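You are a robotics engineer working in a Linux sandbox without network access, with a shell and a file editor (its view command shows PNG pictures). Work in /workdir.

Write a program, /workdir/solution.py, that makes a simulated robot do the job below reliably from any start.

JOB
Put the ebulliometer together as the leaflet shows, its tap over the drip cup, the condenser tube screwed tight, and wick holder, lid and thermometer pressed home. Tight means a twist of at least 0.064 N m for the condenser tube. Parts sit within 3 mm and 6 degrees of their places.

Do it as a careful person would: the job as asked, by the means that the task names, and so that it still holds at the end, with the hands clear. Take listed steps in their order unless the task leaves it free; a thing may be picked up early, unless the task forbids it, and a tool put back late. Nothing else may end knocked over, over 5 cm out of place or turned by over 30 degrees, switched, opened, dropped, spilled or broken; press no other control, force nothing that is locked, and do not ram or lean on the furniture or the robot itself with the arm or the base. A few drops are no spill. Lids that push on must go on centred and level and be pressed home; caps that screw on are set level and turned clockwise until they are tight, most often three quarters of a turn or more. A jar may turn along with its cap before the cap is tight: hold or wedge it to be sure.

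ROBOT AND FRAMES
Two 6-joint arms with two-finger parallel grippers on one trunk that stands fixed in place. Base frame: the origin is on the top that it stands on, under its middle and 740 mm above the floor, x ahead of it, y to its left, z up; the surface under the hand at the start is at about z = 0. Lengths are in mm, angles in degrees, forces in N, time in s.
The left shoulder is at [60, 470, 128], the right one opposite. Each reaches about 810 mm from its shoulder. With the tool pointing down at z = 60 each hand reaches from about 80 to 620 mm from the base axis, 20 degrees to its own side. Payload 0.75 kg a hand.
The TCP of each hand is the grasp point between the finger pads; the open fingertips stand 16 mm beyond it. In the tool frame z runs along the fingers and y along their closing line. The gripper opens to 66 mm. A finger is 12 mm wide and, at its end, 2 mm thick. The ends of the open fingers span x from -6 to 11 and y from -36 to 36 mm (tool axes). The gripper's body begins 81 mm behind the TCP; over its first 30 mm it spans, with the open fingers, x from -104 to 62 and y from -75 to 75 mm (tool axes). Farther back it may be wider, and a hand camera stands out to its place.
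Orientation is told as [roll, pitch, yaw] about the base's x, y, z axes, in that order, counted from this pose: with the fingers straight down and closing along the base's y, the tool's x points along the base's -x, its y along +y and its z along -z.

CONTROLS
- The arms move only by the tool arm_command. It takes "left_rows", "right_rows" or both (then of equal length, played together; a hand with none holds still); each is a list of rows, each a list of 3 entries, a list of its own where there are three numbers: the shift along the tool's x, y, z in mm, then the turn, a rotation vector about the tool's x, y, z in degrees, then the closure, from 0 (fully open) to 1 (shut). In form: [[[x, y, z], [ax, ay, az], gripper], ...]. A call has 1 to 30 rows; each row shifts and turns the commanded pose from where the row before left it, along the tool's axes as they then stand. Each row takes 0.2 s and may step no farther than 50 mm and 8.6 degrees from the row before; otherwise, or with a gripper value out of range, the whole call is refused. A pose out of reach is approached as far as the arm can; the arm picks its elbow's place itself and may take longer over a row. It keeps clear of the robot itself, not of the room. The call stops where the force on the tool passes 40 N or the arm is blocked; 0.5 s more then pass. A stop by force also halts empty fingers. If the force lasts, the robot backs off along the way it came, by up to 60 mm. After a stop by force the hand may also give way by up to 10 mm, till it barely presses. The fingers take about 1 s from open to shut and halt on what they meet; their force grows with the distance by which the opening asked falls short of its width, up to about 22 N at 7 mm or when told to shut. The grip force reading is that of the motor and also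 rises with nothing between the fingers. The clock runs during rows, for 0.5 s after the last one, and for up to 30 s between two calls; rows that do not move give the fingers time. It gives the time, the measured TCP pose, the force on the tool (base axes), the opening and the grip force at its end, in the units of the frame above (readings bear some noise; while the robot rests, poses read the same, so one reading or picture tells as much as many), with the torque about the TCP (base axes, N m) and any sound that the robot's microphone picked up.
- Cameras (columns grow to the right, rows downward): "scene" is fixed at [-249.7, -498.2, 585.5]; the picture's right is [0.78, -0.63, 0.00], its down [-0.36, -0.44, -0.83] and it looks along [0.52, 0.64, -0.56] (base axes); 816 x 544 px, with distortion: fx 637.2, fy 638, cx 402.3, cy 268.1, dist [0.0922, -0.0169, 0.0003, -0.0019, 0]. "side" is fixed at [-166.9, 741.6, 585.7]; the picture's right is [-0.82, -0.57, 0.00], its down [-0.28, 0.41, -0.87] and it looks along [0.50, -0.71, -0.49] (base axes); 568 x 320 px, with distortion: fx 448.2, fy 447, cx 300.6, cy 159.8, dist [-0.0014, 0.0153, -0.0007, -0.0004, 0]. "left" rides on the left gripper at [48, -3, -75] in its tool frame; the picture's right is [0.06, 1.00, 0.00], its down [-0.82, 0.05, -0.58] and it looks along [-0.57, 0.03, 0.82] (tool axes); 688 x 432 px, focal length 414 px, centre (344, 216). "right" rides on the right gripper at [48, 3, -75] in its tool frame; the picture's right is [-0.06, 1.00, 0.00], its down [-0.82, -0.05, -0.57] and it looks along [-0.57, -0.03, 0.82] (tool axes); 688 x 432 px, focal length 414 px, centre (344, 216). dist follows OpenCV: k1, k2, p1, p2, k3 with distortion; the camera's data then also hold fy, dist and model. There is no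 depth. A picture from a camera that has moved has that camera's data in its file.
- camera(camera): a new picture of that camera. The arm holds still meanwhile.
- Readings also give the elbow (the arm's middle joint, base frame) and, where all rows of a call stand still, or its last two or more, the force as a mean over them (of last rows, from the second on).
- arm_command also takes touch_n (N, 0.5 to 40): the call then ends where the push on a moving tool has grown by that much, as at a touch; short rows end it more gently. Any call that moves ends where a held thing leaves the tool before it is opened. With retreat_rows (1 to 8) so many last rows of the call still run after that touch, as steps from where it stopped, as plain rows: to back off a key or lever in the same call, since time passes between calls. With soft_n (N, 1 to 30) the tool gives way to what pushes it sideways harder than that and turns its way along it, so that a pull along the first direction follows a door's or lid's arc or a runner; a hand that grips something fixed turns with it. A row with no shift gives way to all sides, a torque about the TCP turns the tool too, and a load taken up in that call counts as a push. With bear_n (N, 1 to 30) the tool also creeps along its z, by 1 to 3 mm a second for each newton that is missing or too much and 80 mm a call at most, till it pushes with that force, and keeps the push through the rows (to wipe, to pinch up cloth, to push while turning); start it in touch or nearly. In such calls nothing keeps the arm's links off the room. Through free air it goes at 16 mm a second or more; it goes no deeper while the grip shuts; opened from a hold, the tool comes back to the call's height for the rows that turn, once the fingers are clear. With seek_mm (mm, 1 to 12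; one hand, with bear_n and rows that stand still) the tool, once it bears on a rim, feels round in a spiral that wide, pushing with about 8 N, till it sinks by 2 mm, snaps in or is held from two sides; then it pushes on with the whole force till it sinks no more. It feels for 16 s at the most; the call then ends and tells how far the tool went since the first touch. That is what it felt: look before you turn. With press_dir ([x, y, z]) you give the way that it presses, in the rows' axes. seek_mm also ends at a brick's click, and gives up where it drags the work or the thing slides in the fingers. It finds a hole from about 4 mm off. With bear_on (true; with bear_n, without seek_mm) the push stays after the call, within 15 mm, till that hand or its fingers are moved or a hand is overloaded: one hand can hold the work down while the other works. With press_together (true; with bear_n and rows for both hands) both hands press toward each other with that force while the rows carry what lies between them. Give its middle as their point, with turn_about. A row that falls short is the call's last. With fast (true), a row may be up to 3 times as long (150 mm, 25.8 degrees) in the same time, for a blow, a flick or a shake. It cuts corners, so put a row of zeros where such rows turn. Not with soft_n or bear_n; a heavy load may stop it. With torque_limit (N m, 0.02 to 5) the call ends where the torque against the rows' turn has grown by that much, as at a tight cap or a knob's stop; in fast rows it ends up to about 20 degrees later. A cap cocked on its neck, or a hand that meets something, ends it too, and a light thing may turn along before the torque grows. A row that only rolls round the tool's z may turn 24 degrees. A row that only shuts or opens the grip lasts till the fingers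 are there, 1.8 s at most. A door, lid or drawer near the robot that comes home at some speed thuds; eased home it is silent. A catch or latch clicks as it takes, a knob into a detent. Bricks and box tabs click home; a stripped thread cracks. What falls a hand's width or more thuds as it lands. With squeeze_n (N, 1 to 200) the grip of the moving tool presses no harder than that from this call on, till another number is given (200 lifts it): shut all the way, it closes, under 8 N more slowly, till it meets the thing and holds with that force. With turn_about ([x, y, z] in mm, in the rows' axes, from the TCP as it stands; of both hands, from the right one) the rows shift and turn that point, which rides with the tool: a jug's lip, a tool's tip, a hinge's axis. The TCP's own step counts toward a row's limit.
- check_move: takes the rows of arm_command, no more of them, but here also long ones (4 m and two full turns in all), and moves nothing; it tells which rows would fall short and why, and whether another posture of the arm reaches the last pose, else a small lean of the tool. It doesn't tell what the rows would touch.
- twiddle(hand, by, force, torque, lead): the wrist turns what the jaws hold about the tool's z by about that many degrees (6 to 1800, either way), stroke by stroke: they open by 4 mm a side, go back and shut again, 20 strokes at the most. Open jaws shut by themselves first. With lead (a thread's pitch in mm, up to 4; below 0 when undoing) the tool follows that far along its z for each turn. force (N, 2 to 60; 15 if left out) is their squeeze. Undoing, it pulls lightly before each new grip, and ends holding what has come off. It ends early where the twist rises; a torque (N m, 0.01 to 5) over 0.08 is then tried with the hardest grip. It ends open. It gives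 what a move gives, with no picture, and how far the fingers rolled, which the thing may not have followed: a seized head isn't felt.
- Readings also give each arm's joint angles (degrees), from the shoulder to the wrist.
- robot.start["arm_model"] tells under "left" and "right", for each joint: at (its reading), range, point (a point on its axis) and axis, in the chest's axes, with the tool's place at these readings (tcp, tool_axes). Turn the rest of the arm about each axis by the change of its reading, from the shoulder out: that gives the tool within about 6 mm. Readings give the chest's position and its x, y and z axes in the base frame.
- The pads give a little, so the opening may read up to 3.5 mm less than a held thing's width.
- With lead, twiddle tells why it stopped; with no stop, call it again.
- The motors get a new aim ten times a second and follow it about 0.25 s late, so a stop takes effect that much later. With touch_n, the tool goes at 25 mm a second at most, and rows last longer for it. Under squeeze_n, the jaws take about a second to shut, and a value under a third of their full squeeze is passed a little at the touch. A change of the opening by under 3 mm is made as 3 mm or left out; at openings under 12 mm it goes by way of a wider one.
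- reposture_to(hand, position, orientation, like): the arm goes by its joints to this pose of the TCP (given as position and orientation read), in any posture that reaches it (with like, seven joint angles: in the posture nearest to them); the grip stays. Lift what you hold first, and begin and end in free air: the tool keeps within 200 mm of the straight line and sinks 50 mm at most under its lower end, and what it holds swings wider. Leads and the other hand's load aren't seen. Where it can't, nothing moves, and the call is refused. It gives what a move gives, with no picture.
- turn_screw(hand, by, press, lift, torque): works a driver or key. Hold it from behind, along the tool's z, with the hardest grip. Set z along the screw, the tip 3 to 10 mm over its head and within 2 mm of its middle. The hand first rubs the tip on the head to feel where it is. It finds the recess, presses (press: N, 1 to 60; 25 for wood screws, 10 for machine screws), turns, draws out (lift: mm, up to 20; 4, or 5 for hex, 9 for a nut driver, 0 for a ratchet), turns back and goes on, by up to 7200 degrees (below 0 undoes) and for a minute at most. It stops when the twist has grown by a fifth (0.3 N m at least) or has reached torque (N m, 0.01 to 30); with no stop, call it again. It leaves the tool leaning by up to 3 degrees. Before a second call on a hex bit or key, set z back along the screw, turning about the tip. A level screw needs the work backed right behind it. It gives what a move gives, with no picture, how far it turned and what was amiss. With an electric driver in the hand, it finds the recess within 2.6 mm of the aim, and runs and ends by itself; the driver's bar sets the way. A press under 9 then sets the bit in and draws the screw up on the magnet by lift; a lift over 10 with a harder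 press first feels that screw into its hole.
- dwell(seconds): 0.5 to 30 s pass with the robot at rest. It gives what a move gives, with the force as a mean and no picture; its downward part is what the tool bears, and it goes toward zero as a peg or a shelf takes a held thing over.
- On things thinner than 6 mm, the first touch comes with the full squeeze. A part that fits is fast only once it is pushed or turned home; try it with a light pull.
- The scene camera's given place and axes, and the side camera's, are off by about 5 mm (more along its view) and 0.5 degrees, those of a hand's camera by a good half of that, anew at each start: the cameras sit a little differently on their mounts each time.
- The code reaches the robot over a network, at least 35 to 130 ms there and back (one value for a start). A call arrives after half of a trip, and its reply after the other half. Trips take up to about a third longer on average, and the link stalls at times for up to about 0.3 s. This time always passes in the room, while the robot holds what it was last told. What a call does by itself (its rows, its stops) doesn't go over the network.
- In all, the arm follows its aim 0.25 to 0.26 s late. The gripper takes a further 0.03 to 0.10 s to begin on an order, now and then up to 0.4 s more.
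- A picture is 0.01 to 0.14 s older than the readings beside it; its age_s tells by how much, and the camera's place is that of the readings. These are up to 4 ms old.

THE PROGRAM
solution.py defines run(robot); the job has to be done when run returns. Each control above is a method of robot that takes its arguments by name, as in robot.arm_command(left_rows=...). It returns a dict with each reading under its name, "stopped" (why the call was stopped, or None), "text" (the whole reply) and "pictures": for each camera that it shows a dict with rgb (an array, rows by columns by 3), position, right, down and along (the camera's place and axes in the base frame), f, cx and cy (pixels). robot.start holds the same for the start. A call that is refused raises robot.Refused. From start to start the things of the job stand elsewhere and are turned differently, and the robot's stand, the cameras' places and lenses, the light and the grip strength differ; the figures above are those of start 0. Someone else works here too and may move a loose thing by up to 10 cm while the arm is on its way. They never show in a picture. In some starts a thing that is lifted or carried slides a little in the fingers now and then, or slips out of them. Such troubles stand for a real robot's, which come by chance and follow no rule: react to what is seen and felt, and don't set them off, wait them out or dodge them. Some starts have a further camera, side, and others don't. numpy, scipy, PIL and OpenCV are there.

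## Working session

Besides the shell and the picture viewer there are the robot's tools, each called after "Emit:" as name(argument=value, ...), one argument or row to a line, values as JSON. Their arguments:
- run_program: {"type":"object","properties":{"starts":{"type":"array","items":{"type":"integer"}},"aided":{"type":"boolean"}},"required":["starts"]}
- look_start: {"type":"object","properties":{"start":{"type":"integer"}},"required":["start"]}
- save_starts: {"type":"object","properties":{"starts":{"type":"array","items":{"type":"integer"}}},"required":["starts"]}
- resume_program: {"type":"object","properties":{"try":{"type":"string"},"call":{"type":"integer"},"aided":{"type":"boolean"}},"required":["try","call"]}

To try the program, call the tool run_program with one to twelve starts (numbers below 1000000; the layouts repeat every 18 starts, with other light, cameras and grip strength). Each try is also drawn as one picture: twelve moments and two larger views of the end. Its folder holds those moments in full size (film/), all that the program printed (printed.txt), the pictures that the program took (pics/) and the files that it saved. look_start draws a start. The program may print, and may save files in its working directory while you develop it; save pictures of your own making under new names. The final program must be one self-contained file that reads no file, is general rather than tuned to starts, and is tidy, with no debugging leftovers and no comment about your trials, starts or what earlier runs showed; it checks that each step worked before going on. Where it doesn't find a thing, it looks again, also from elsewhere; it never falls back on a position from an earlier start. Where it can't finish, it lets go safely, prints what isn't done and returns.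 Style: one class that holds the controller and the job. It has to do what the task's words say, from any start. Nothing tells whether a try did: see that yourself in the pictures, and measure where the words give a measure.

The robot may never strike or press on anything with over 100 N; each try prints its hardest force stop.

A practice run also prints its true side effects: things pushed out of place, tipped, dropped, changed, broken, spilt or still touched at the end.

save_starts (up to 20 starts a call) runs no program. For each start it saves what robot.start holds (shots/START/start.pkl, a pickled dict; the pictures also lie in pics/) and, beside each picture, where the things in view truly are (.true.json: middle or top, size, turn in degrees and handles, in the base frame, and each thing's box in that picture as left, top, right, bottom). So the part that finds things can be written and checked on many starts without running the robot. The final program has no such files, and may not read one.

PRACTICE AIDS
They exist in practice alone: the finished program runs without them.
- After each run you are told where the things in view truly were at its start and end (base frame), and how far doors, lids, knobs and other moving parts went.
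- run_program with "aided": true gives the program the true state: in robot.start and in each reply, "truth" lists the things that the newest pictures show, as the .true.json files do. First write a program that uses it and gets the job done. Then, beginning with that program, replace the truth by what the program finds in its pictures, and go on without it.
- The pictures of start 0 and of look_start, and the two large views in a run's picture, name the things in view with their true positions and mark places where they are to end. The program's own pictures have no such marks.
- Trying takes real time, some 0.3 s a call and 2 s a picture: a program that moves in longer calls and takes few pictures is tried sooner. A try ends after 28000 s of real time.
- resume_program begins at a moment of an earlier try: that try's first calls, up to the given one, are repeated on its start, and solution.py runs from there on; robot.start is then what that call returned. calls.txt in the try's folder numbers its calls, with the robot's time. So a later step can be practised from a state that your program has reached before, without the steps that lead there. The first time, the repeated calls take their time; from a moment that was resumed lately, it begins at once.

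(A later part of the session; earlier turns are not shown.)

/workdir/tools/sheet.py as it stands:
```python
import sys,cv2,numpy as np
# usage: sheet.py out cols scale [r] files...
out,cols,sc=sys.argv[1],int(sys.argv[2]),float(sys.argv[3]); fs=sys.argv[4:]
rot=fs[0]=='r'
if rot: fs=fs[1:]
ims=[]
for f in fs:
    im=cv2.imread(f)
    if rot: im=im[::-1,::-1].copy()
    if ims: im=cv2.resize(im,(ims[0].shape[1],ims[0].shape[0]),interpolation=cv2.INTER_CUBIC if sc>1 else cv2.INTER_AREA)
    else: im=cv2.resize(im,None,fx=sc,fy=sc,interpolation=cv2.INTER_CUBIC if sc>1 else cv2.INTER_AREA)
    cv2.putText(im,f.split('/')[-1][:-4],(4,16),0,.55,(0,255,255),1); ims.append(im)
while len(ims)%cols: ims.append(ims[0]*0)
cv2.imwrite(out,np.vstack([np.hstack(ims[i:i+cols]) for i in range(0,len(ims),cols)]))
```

```bash
cd /workdir; cat runs/003_start0/printed.txt; ls runs/003_start0 runs/003_start0/pics/*.png | tr '\n' ' '; f=($(ls runs/003_start0/pics/*.png | tail -n +5)); python3 tools/sheet.py view/a.png 3 0.85 r ${f[@]:0:12};  python3 tools/sheet.py view/b.png 3 0.85 r ${f[@]:12:12}; python3 tools/sheet.py view/c.png 3 0.85 r ${f[@]:24:12}
```

```text
runs/003_start0/pics/000_left.png runs/003_start0/pics/000_right.png runs/003_start0/pics/000_scene.png runs/003_start0/pics/000_side.png runs/003_start0/pics/004_left.png runs/003_start0/pics/007_left.png runs/003_start0/pics/009_left.png runs/003_start0/pics/011_left.png runs/003_start0/pics/014_left.png runs/003_start0/pics/016_left.png runs/003_start0/pics/020_left.png runs/003_start0/pics/022_left.png runs/003_start0/pics/024_left.png runs/003_start0/pics/028_left.png runs/003_start0/pics/030_left.png runs/003_start0/pics/033_left.png runs/003_start0/pics/035_left.png runs/003_start0/pics/039_left.png runs/003_start0/pics/041_left.png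 runs/003_start0/pics/043_left.png runs/003_start0/pics/047_left.png runs/003_start0/pics/050_left.png runs/003_start0/pics/052_left.png runs/003_start0/pics/054_left.png runs/003_start0/pics/057_left.png runs/003_start0/pics/059_left.png runs/003_start0/pics/061_left.png runs/003_start0/pics/064_left.png runs/003_start0/pics/070_right.png runs/003_start0/pics/072_right.png runs/003_start0/pics/074_right.png runs/003_start0/pics/079_right.png runs/003_start0/pics/082_right.png runs/003_start0/pics/086_right.png runs/003_start0/pics/089_right.png runs/003_start0/pics/093_right.png runs/003_start0/pics/098_right.png runs/003_start0/pics/103_right.png  runs/003_start0: calls.txt film film.png log.pkl pics printed.txt solution.py 
```

View /workdir/view/a.png

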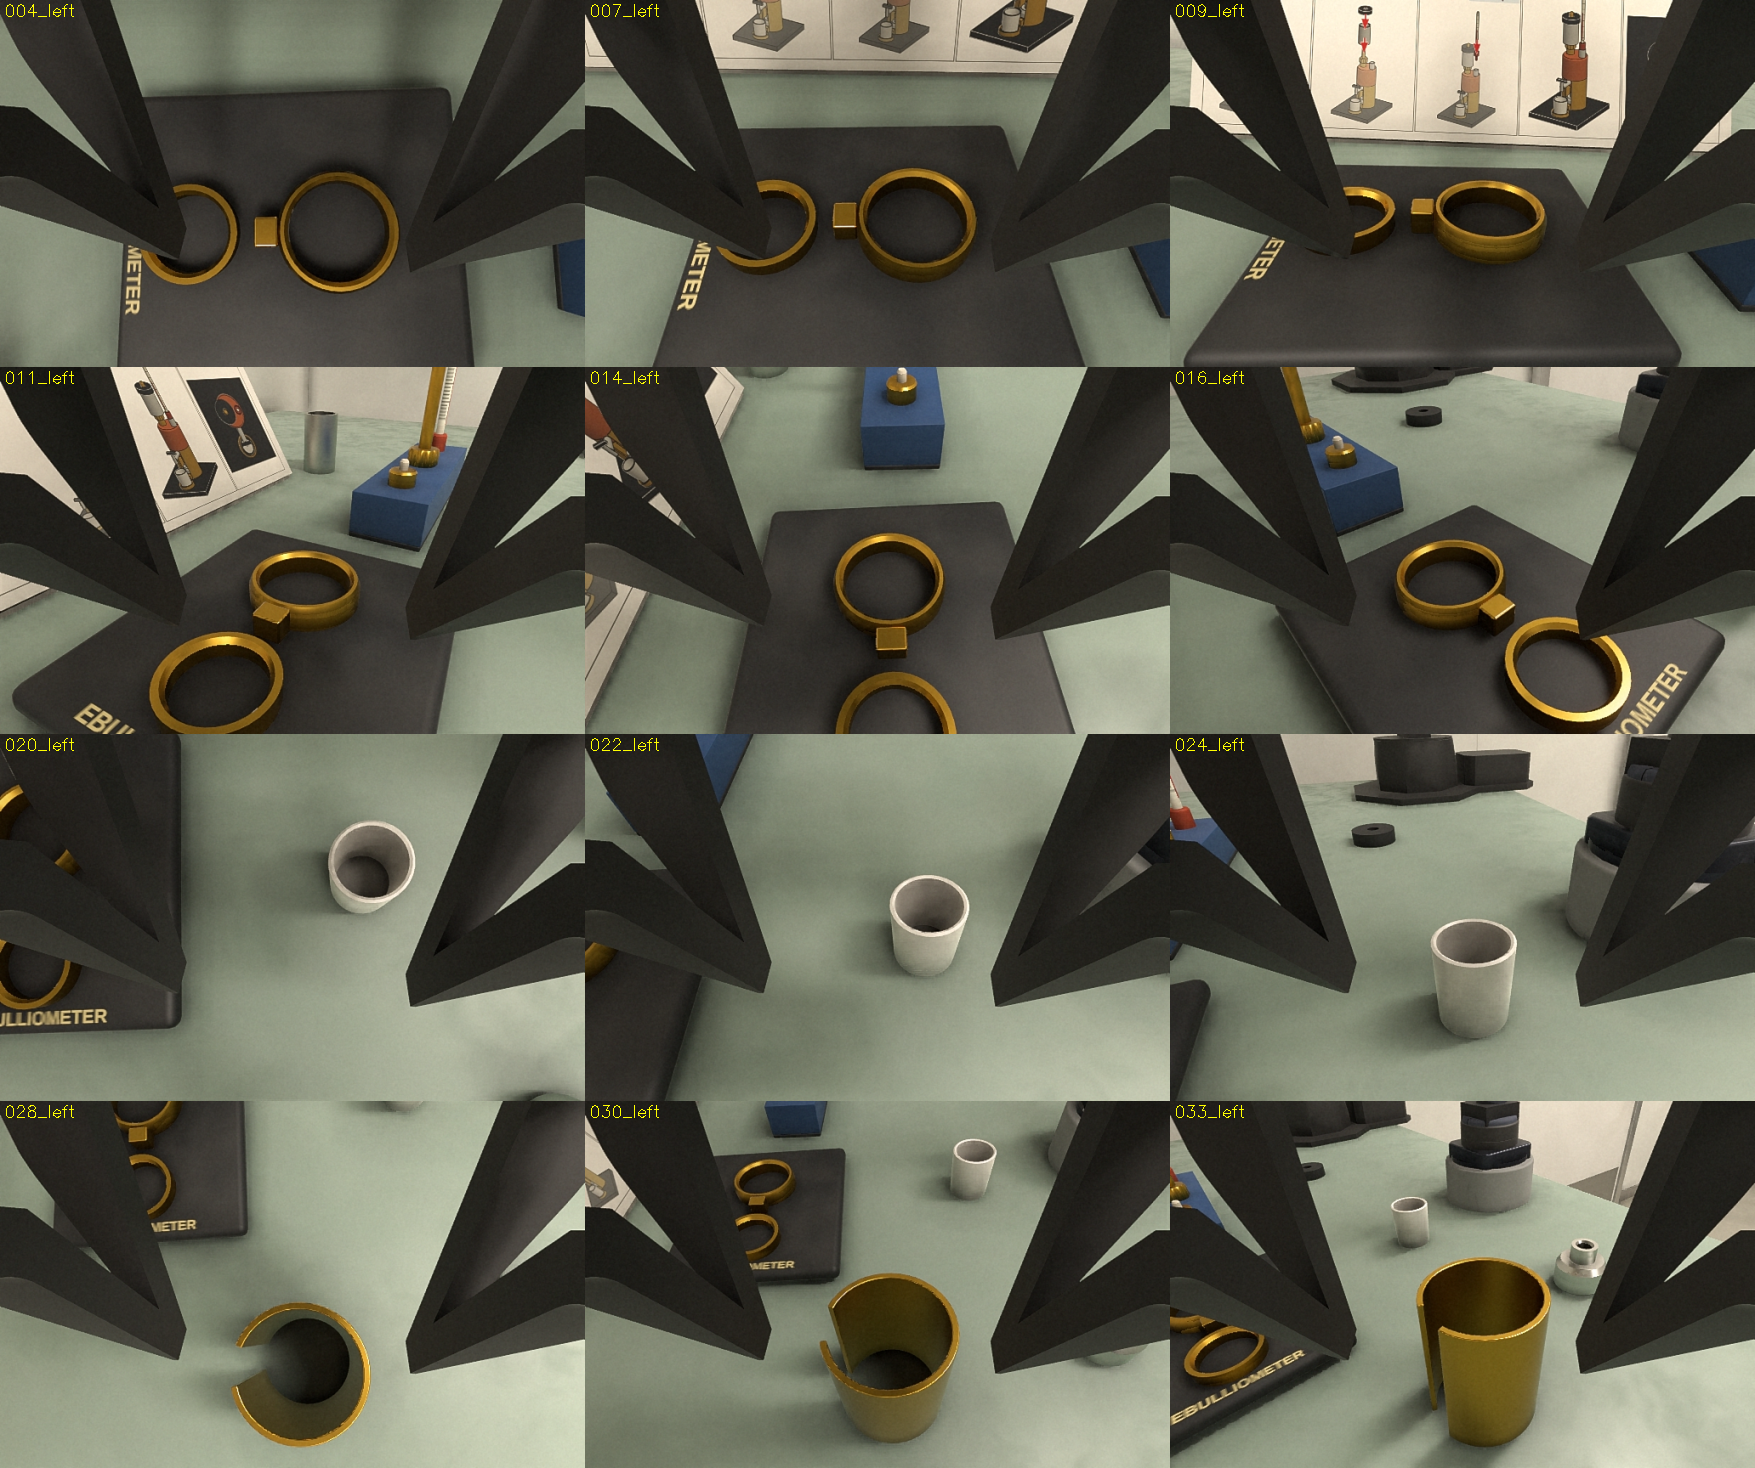

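View /workdir/view/b.png

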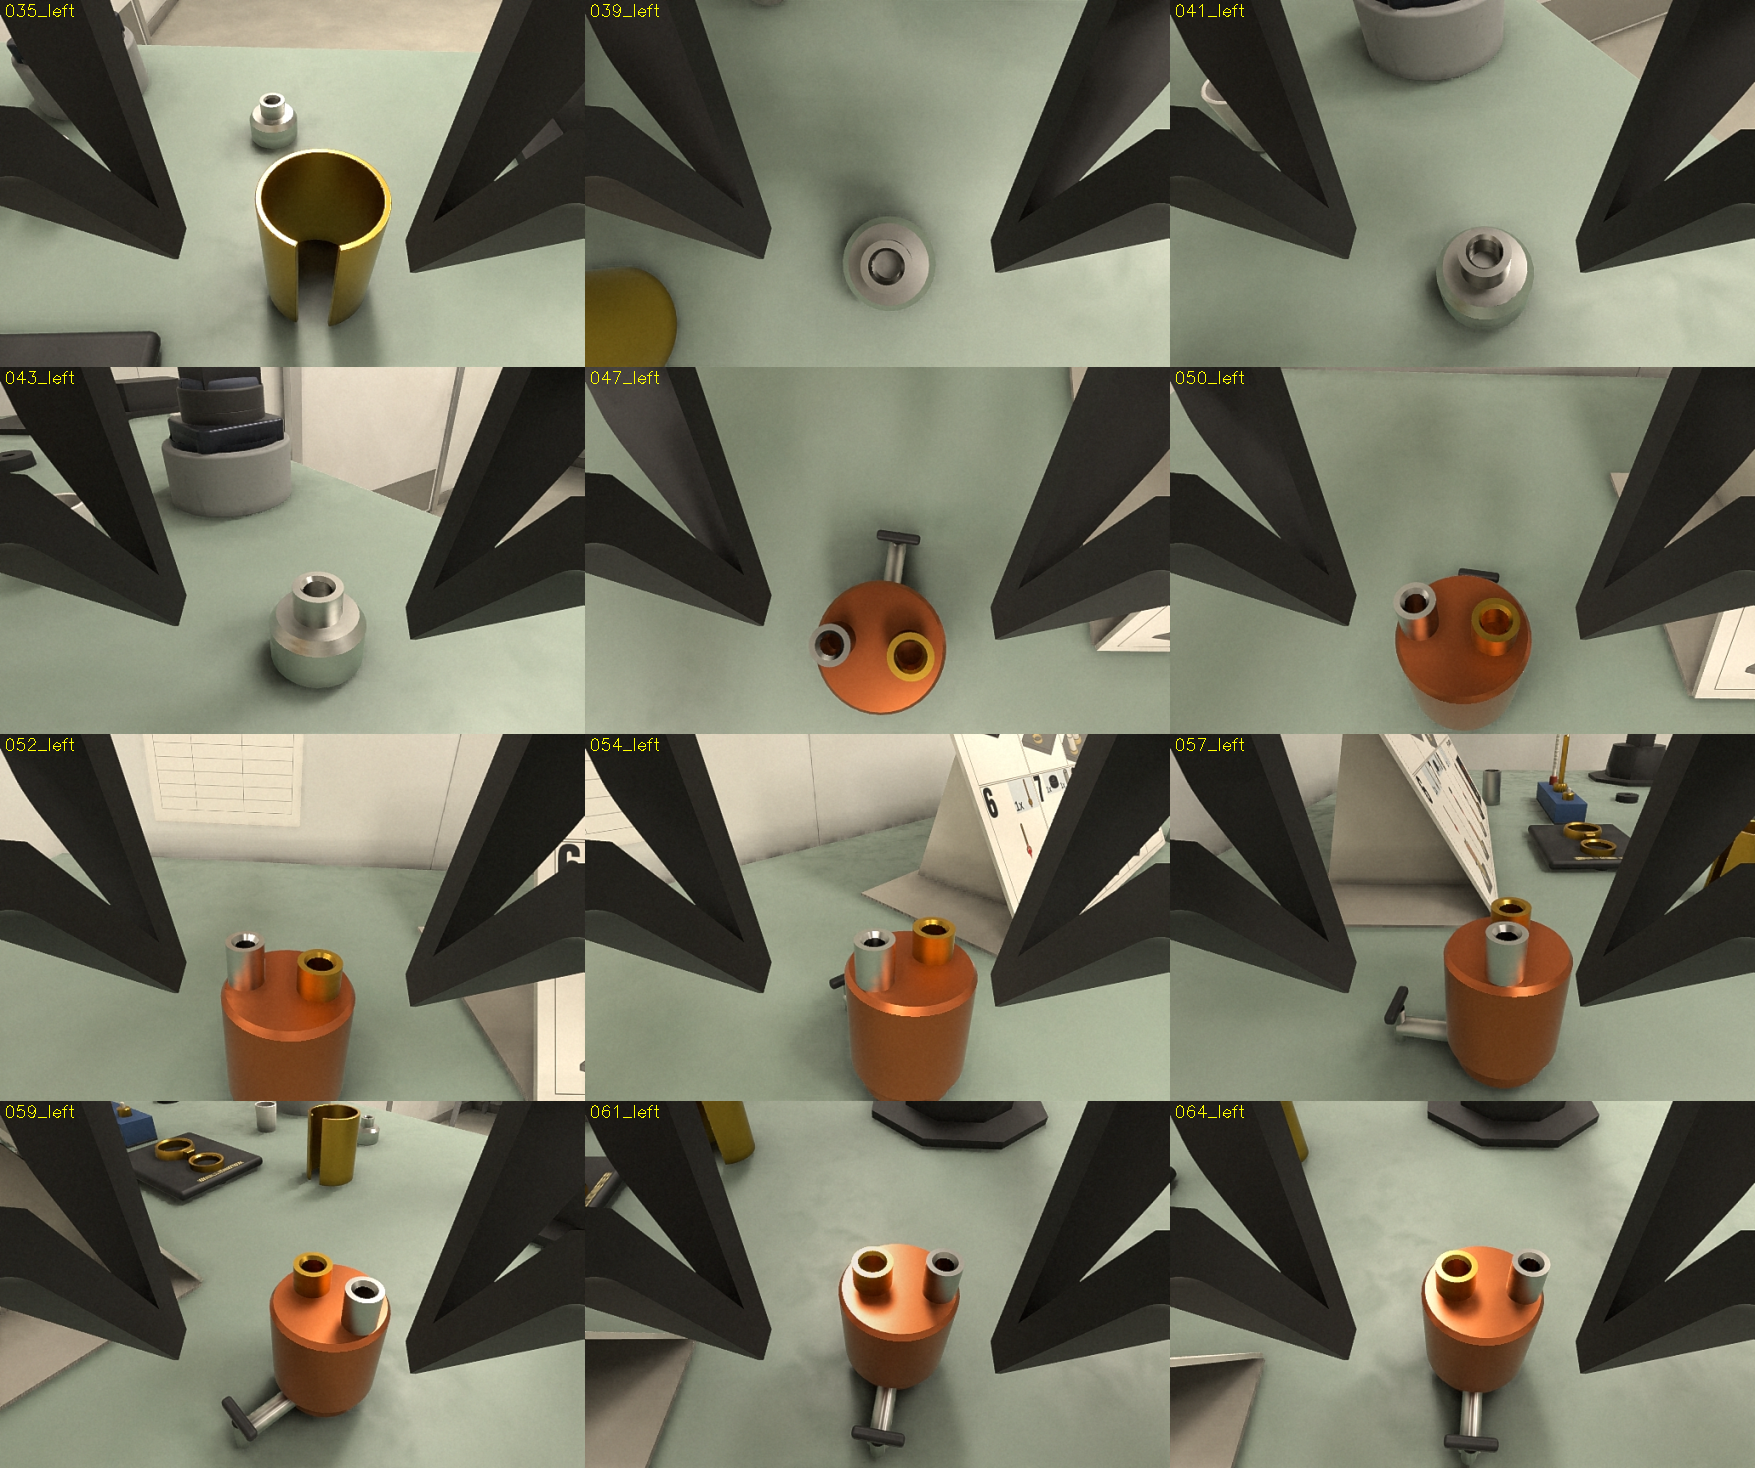

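View /workdir/view/c.png

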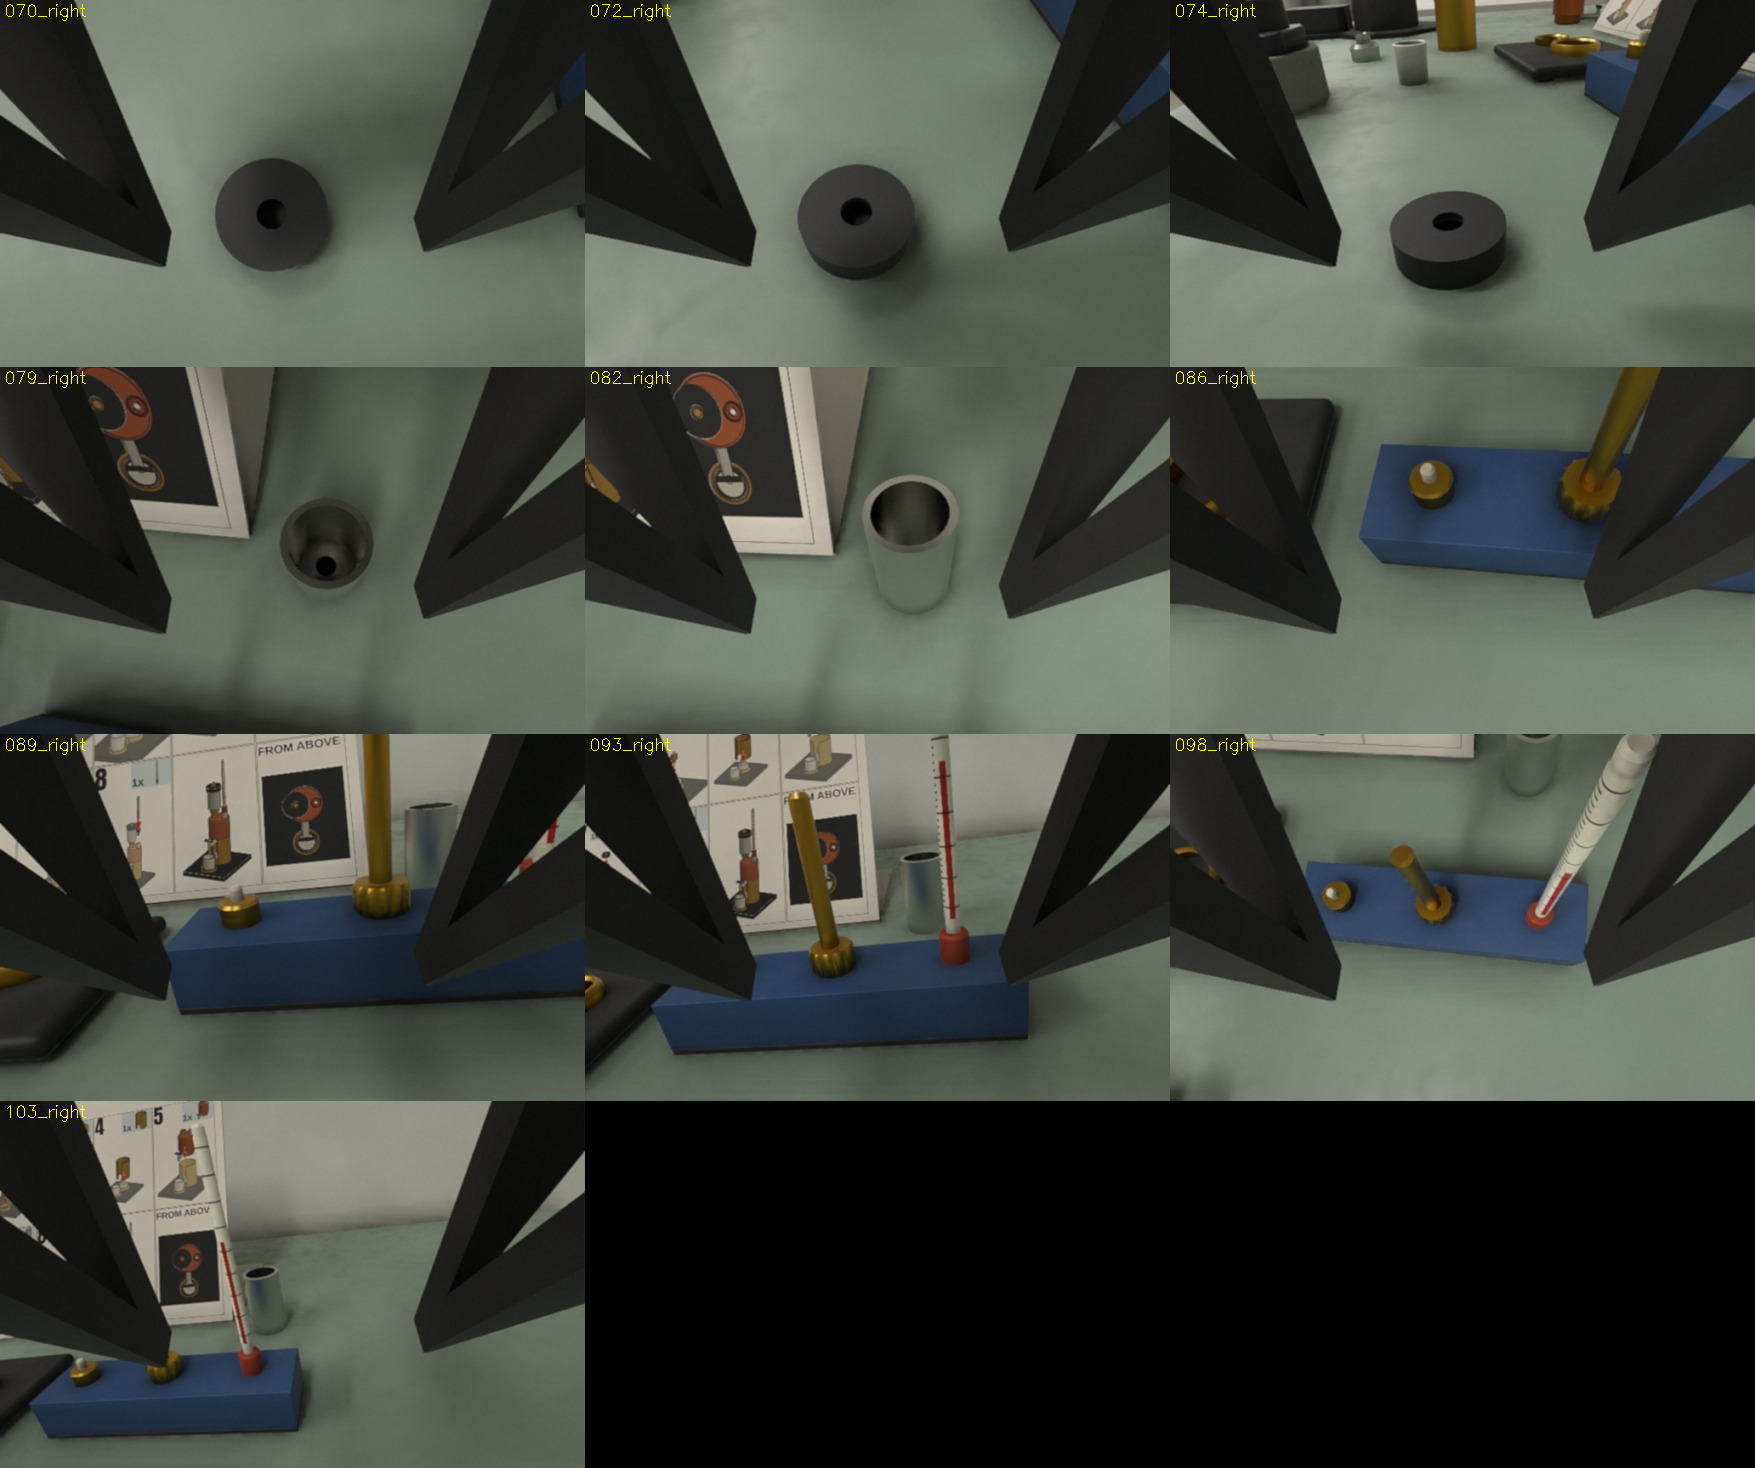

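```bash
cd /workdir; cat > tools/kin.py <<'E'
import numpy as np
from scipy.spatial.transform import Rotation as Rot
R0=np.diag([-1.,1,-1])
def ori(rpy): return Rot.from_euler('xyz',rpy,degrees=True).as_matrix()@R0
IDX=[0,1,3,4,5,6]
def rot(v): return Rot.from_rotvec(v).as_matrix()
class Kin:
    def __init__(s,start,h):
        m=start['arm_model'][h]; s.q0=np.radians(np.array(m['at'])[IDX]); s.pt=np.array(m['point'])[IDX]+[0,0,128.]
        s.ax=np.array(m['axis'])[IDX]; s.ax/=np.linalg.norm(s.ax,axis=1)[:,None]
        s.tcp=np.array(m['tcp'])+[0,0,128.]; s.R=Rot.from_matrix(np.array(m['tool_axes']).T).as_matrix()
    def fk(s,q,full=False):
        R=np.eye(3);t=np.zeros(3);P=[];A=[]
        for i in range(6):
            P.append(R@s.pt[i]+t);A.append(R@s.ax[i])
            Ri=rot(s.ax[i]*(q[i]-s.q0[i])); t=t+R@(s.pt[i]-Ri@s.pt[i]); R=R@Ri
        p=R@s.tcp+t
        if full: return p,R@s.R,np.array(P),np.array(A)
        return p,R@s.R
    def jac(s,q):
        p,R,P,A=s.fk(q,True); return p,R,np.vstack([np.cross(A,p-P).T,A.T])
    def ik(s,p,R,q):
        q=q.copy()
        for i in range(30):
            p1,R1,J=s.jac(q); e=np.r_[p-p1,Rot.from_matrix(R@R1.T).as_rotvec()]
            d=np.linalg.solve(J,e); q+=d*min(1,.3/max(abs(d).max(),1e-9))
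            if abs(d).max()<1e-7: break
        return q
def joints(rep,h): return np.radians(np.array(rep[h+'_joint angles'])[IDX])
E
python3 - <<'E'
import sys; sys.path.insert(0,'tools')
from kin import *
import pickle
np.set_printoptions(precision=2,suppress=True,linewidth=200)
L=pickle.load(open('runs/003_start0/log.pkl','rb'))
K={h:Kin(L[0]['reply'],h) for h in('left','right')}
for e in L[1:]:
    h=e['hand'];r=e['reply'];q=joints(r,h)
    if e['kind']=='go':
        p,R=K[h].fk(q); pr=np.array(r[h+'_position']);Rr=ori(r[h+'_orientation'])
        qc=K[h].ik(e['p'],e['R'],q); qr=K[h].ik(pr,Rr,q)
        print(h[0],np.degrees(q).round(0),'fk-read',p-pr,'| cmd-q',np.degrees(qc-qr),'F',r[h+'_contact_force'])
    else:
        P=e['pic'];pr=np.array(r[h+'_position']);Rr=ori(r[h+'_orientation'])
        if e['tag'] in('drip cup','jacket lid'): print('    cam',Rr.T@(P['position']-pr),(Rr.T@P['right']).round(4).tolist(),(Rr.T@P['along']).round(4).tolist(),P['age_s'])
E
```

```text
r [ 52.  16.  61.   0. 104.  51.] fk-read [-0.27 -0.04 -0.06] | cmd-q [ 0.05  0.17 -0.28 -0.06  0.2   0.04] F [-4.5, -6.3, -4.5]
r [  5. -20.  97.   0. 103.   5.] fk-read [-0.06  0.12 -0.4 ] | cmd-q [-0.17 -0.85  0.22 -0.32  0.56 -0.24] F [4.9, 0.8, 1.5]
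l [49. 37. 67. 22. 96. 47.] fk-read [-0.43 -0.08  0.22] | cmd-q [-0.21  0.58 -0.46  0.25  0.2  -0.29] F [-6.3, 7.3, -1.0]
l [62. 23. 89.  0. 69. 62.] fk-read [ 0.02 -0.02  0.22] | cmd-q [-0.11 -0.86  0.1  -0.17 -0.   -0.24] F [4.4, -8.0, -1.4]
l [ 75.  19. 102. -30.  57.  91.] fk-read [0.12 0.36 0.31] | cmd-q [-0.11 -1.02  0.48  0.16 -0.37 -0.42] F [1.9, -7.2, -2.3]
l [ 58.   6. 120.   1.  29.  -2.] fk-read [ 0.06 -0.27  0.14] | cmd-q [-0.2  -0.67  0.28  0.75 -0.29 -0.74] F [4.6, -6.0, -2.0]
l [ 57.  20.  91.   0.  68. -32.] fk-read [ 0.14  0.35 -0.28] | cmd-q [ 0.18  0.58 -0.44 -0.05  0.31 -0.4 ] F [-3.6, 6.0, -0.4]
l [ 46.  21.  94.  22.  64. -94.] fk-read [ 0.46  0.31 -0.14] | cmd-q [-0.04  0.95 -1.03  0.15  0.73  0.11] F [-4.5, 4.2, 1.1]
l [ 45.  17.  61.  20.  99. -81.] fk-read [ 0.21  0.25 -0.07] | cmd-q [0.09 0.16 0.23 0.06 0.13 0.15] F [-6.2, 6.5, -3.9]
l [ 76.  26.  86.  -7.  97. -13.] fk-read [-0.09 -0.04  0.49] | cmd-q [-0.35  0.56 -0.88  0.26  1.1  -0.32] F [-2.4, 4.7, 0.0]
    cam [ 47.4   -2.   -76.52] [0.0611, 0.9982, -0.0015] [-0.5752, 0.0363, 0.8172] 0.018
l [ 77.  12. 104.  -1.  65. -12.] fk-read [ 0.11  0.04 -0.03] | cmd-q [ 0.08 -0.84  0.33  0.8  -0.45 -0.46] F [1.3, -6.8, -1.8]
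    cam [ 47.17  -1.98 -75.83] [0.0592, 0.9983, -0.0005] [-0.578, 0.0346, 0.8153] 0.034
l [ 70.   6. 120.  25.  38. -58.] fk-read [-0.03 -0.07 -0.3 ] | cmd-q [-0.34 -0.73  0.12  0.97 -0.05 -0.63] F [3.1, -7.4, -1.6]
    cam [ 47.26  -2.   -75.66] [0.0567, 0.9984, -0.0005] [-0.5786, 0.0333, 0.8149] 0.04
l [ 70.  -6.  94.  16.  74. -42.] fk-read [ 0.07 -0.2   0.01] | cmd-q [-0.05  0.22 -1.71  0.18  0.75  0.21] F [1.1, -2.2, -3.3]
l [ 71.   7. 104. -10.  96. -18.] fk-read [ 0.07 -0.19  0.01] | cmd-q [-0.39  1.09 -0.18  0.02  0.58 -0.11] F [-0.4, 0.0, 1.8]
l [ 60. -16. 127.  -1.  69. -29.] fk-read [ 0.2  -0.12 -0.09] | cmd-q [-0.58 -0.03  0.21  0.69 -0.5  -0.93] F [2.5, -4.4, -0.2]
l [  38.  -14.  130.   22.   65. -102.] fk-read [0.11 0.03 0.43] | cmd-q [-0.26  1.16 -0.73  0.13  0.76  0.03] F [-2.3, 0.5, -0.2]
l [  51.   -3.  116.    8.   73. -131.] fk-read [ 0.19  0.28 -0.17] | cmd-q [ 0.15  0.69 -0.72 -0.15  0.65 -0.29] F [-2.1, 3.2, -0.7]
l [  51.   -7.   92.    8.  101. -128.] fk-read [-0.03 -0.1  -0.3 ] | cmd-q [ 0.18  0.41 -1.95  0.11  1.43  0.3 ] F [1.1, -1.2, -2.5]
l [ 90.  15. 105.  -1.  90.   0.] fk-read [-0.07 -0.07  0.22] | cmd-q [-0.06  0.8  -0.5   0.97  0.19 -0.41] F [0.9, 5.0, -0.1]
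l [ 89.  -6. 129.  -1.  58. -31.] fk-read [ 0.03  0.26 -0.34] | cmd-q [-0.29 -0.67  0.23  1.22 -0.1  -0.84] F [0.0, -5.7, -1.9]
l [ 69. -15. 144.  32.  42. -84.] fk-read [ 0.12 -0.04  0.1 ] | cmd-q [-0.53 -0.3   0.24  1.21  0.43 -0.81] F [2.9, -6.2, -0.8]
l [ 70. -28. 114.  21.  82. -61.] fk-read [ 0.07 -0.02  0.12] | cmd-q [-0.96  0.39 -1.65  0.7   1.49 -0.59] F [0.7, -1.1, -2.9]
l [  7.  26.  73.   4. 110.   7.] fk-read [0.14 0.11 0.38] | cmd-q [ 0.15  0.36 -0.51 -0.67  0.52  0.69] F [-7.7, 1.5, -1.6]
l [ 10.   0. 108.   1.  73.   9.] fk-read [-0.47 -0.29  0.09] | cmd-q [ 0.48 -0.68  0.05 -1.17  0.    1.02] F [6.6, -0.6, 0.9]
l [ 14. -18. 134.  -8.  40.  20.] fk-read [ 0.18  0.13 -0.17] | cmd-q [ 0.76 -0.06 -0.01 -1.8  -0.24  1.78] F [5.0, -0.5, 1.1]
l [ -9. -11. 128.  27.  51. -69.] fk-read [-0.36  0.22 -0.28] | cmd-q [ 0.21  0.33 -1.16 -1.36  0.57  1.06] F [-3.8, -1.1, -1.4]
l [ -12.    8.  105.   27.   74. -112.] fk-read [-0.11  0.07  0.04] | cmd-q [ 0.27  0.2  -1.12 -1.46  0.57  0.93] F [-6.1, -1.9, -1.0]
l [  -0.   19.   84.   11.   88. -142.] fk-read [-0.21 -0.15 -0.24] | cmd-q [ 0.66  0.41 -0.91 -1.13  0.36  0.46] F [-7.5, -0.6, -2.2]
l [   8.   16.   87.    2.   82. -172.] fk-read [0.27 0.3  0.32] | cmd-q [ 0.51 -0.78 -0.27 -1.11  0.19  0.57] F [9.2, -1.2, 0.3]
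l [  10.   16.   88.   -0.   82. -175.] fk-read [0.24 0.11 0.06] | cmd-q [ 22.17 -13.03  23.39 -26.73 -13.12 -81.84] F [7.6, -2.3, -0.6]
l [  11.    5.   76.   -0.  106. -175.] fk-read [-0.22  0.01  0.16] | cmd-q [ 21.68  -6.85  11.85 -24.89 -10.82 -94.51] F [2.4, 0.3, -2.8]
l [  12.    5.   76.   -0.  106. -175.] fk-read [-0.12 -0.16 -0.12] | cmd-q [  -7.01  -25.39   21.62    0.43   -2.08 -179.87] F [7.1, -1.3, 2.8]
r [ 76.   2.  85.  -9. 122. -17.] fk-read [-0.22  0.09  0.1 ] | cmd-q [-0.07  0.28 -0.51 -0.01  0.44 -0.44] F [-1.9, -5.5, -2.9]
r [ 75.  12. 112.  -7.  84. -12.] fk-read [-0.11 -0.4  -0.37] | cmd-q [ 0.11  0.88  0.09  0.29 -0.18  0.01] F [-0.2, 0.8, 1.7]
    cam [ 47.59   2.73 -74.8 ] [-0.0607, 0.9981, -0.0] [-0.5719, -0.0347, 0.8195] 0.017
r [ 68.  -9. 135.  -1.  54. -21.] fk-read [-0.1  -0.22 -0.03] | cmd-q [-0.29 -0.74  0.62  0.8  -0.16 -0.55] F [1.6, 4.9, -0.5]
    cam [ 47.85   2.71 -75.31] [-0.0617, 0.998, 0.0002] [-0.5731, -0.0355, 0.8187] 0.023
r [ 55. -24. 155.  28.  31. -58.] fk-read [-0.36 -0.21 -0.18] | cmd-q [-0.57 -0.06  0.31  0.49  0.22 -0.36] F [2.8, 4.1, -0.4]
    cam [ 47.21   2.56 -75.26] [-0.0635, 0.998, 0.0005] [-0.5738, -0.037, 0.8181] 0.043
r [ 54. -38. 120.  15.  78. -37.] fk-read [-0.01  0.17  0.22] | cmd-q [ 0.26  0.29 -1.28 -0.29  0.78  0.72] F [0.6, 0.4, -2.2]
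r [ 34.  28.  44.  16. 125.  24.] fk-read [ 0.   -0.33 -0.33] | cmd-q [ -2.75  21.53 -34.24   5.82  19.59  19.64] F [-9.2, -5.2, -5.7]
r [34. 33. 66. 13. 98. 18.] fk-read [-0.15  0.18 -0.3 ] | cmd-q [ -3.7   10.99 -16.04   2.6   12.87  14.68] F [0.8, 0.3, 3.3]
r [39. 18. 92.  7. 71. 21.] fk-read [-0.09  0.39  0.29] | cmd-q [ -2.54   8.57 -14.8   -1.62  14.49  13.78] F [6.1, 6.1, -0.7]
r [38.  9. 73.  7. 98. 24.] fk-read [ 0.18 -0.06  0.31] | cmd-q [ -1.96  20.43 -33.05  -0.41  20.89  14.93] F [1.8, 1.6, -3.8]
r [ 58.   7.  76.  12. 101.  45.] fk-read [-0.28  0.05 -0.24] | cmd-q [ -6.35  28.89 -45.58   6.78  24.09  16.71] F [0.3, 0.2, -1.5]
r [58. 17. 94. 13. 73. 38.] fk-read [ 0.38 -0.29 -0.24] | cmd-q [ -5.83  14.09 -21.22   2.92  15.76  11.91] F [0.6, 0.9, 3.3]
r [ 81.   6. 123. -46.  41. 101.] fk-read [ 0.56 -0.02 -0.13] | cmd-q [ -7.22  10.71 -21.91  17.42  17.05 -13.27] F [0.8, 6.9, -0.8]
r [ 84. -12. 105. -31.  72.  78.] fk-read [-0.14  0.1  -0.07] | cmd-q [-10.95  22.43 -33.11   7.46  18.2   -5.63] F [0.5, 1.7, -3.1]
r [ 84. -25. 118. -31.  72.  77.] fk-read [ 0.06 -0.22 -0.06] | cmd-q [-10.43  22.12 -28.34   7.16  15.15  -3.62] F [0.1, 4.1, 3.1]
r [ 80. -11. 136. -44.  43.  97.] fk-read [0.41 0.   0.02] | cmd-q [ -6.34  13.15 -22.35  15.67  17.49 -10.35] F [-0.3, -0.9, 2.9]
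r [ 84. -26. 119. -31.  71.  77.] fk-read [ 0.31  0.14 -0.11] | cmd-q [ -9.73  22.63 -29.63   7.12  15.68  -3.26] F [1.0, 0.8, -2.5]
r [ 46.   6.  80.  17. 108.  34.] fk-read [-0.29  0.1  -0.02] | cmd-q [ -3.09  21.26 -31.41   7.59  16.27  19.85] F [-4.2, -4.7, -4.0]
r [46. 10. 90. 17. 94. 30.] fk-read [ 0.13 -0.    0.26] | cmd-q [ -3.25  14.93 -21.32   4.44  13.59  16.09] F [0.5, 0.2, 2.6]
r [ 46.   7.  80.  17. 108.  34.] fk-read [ 0.04 -0.23  0.17] | cmd-q [ -3.18  19.98 -31.45   7.52  16.35  20.07] F [0.5, 2.1, -2.9]
r [ 88. -41. 130. -31.  76.  79.] fk-read [-0.07 -0.21  0.03] | cmd-q [-10.75  23.69 -26.52   6.56  12.09  -2.37] F [0.9, 3.0, 0.9]
r [ 85. -35. 143. -35.  58.  87.] fk-read [-0.05 -0.05 -0.18] | cmd-q [ -7.53  19.92 -24.85   9.32  14.59  -3.33] F [-0.1, 0.6, 2.5]
r [ 89. -41. 131. -32.  76.  80.] fk-read [ 0.05 -0.12  0.04] | cmd-q [-11.35  23.7  -27.51   7.51  11.86  -3.01] F [0.1, 0.7, -2.9]
```

```bash
cd /workdir; cat > tools/crop.py <<'E'
import sys,cv2,numpy as np
# usage: crop.py out cols scale w h  file:x:y ...   (x,y = crop centre)
out,cols,sc,w,h=sys.argv[1],int(sys.argv[2]),float(sys.argv[3]),int(sys.argv[4]),int(sys.argv[5]); ims=[]
for a in sys.argv[6:]:
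    f,x,y=a.split(':'); im=cv2.imread(f); x=int(np.clip(int(x)-w//2,0,im.shape[1]-w)); y=int(np.clip(int(y)-h//2,0,im.shape[0]-h))
    im=cv2.resize(im[y:y+h,x:x+w],None,fx=sc,fy=sc,interpolation=cv2.INTER_CUBIC)
    im=(255*(im/255.)**.75).astype(np.uint8)
    cv2.putText(im,f.split('/')[-1][:-4]+f' @{x},{y}',(4,16),0,.5,(0,255,255),1); ims.append(im)
while len(ims)%cols: ims.append(ims[0]*0)
cv2.imwrite(out,np.vstack([np.hstack(ims[i:i+cols]) for i in range(0,len(ims),cols)]))
E
p=runs/003_start0/pics; python3 tools/crop.py view/a.png 3 2.6 210 190 $p/009_left.png:345:175 $p/004_left.png:310:160 $p/043_left.png:315:125 $p/047_left.png:340:100 $p/057_left.png:330:130 $p/028_left.png:335:110
```

```text
(no output)
```

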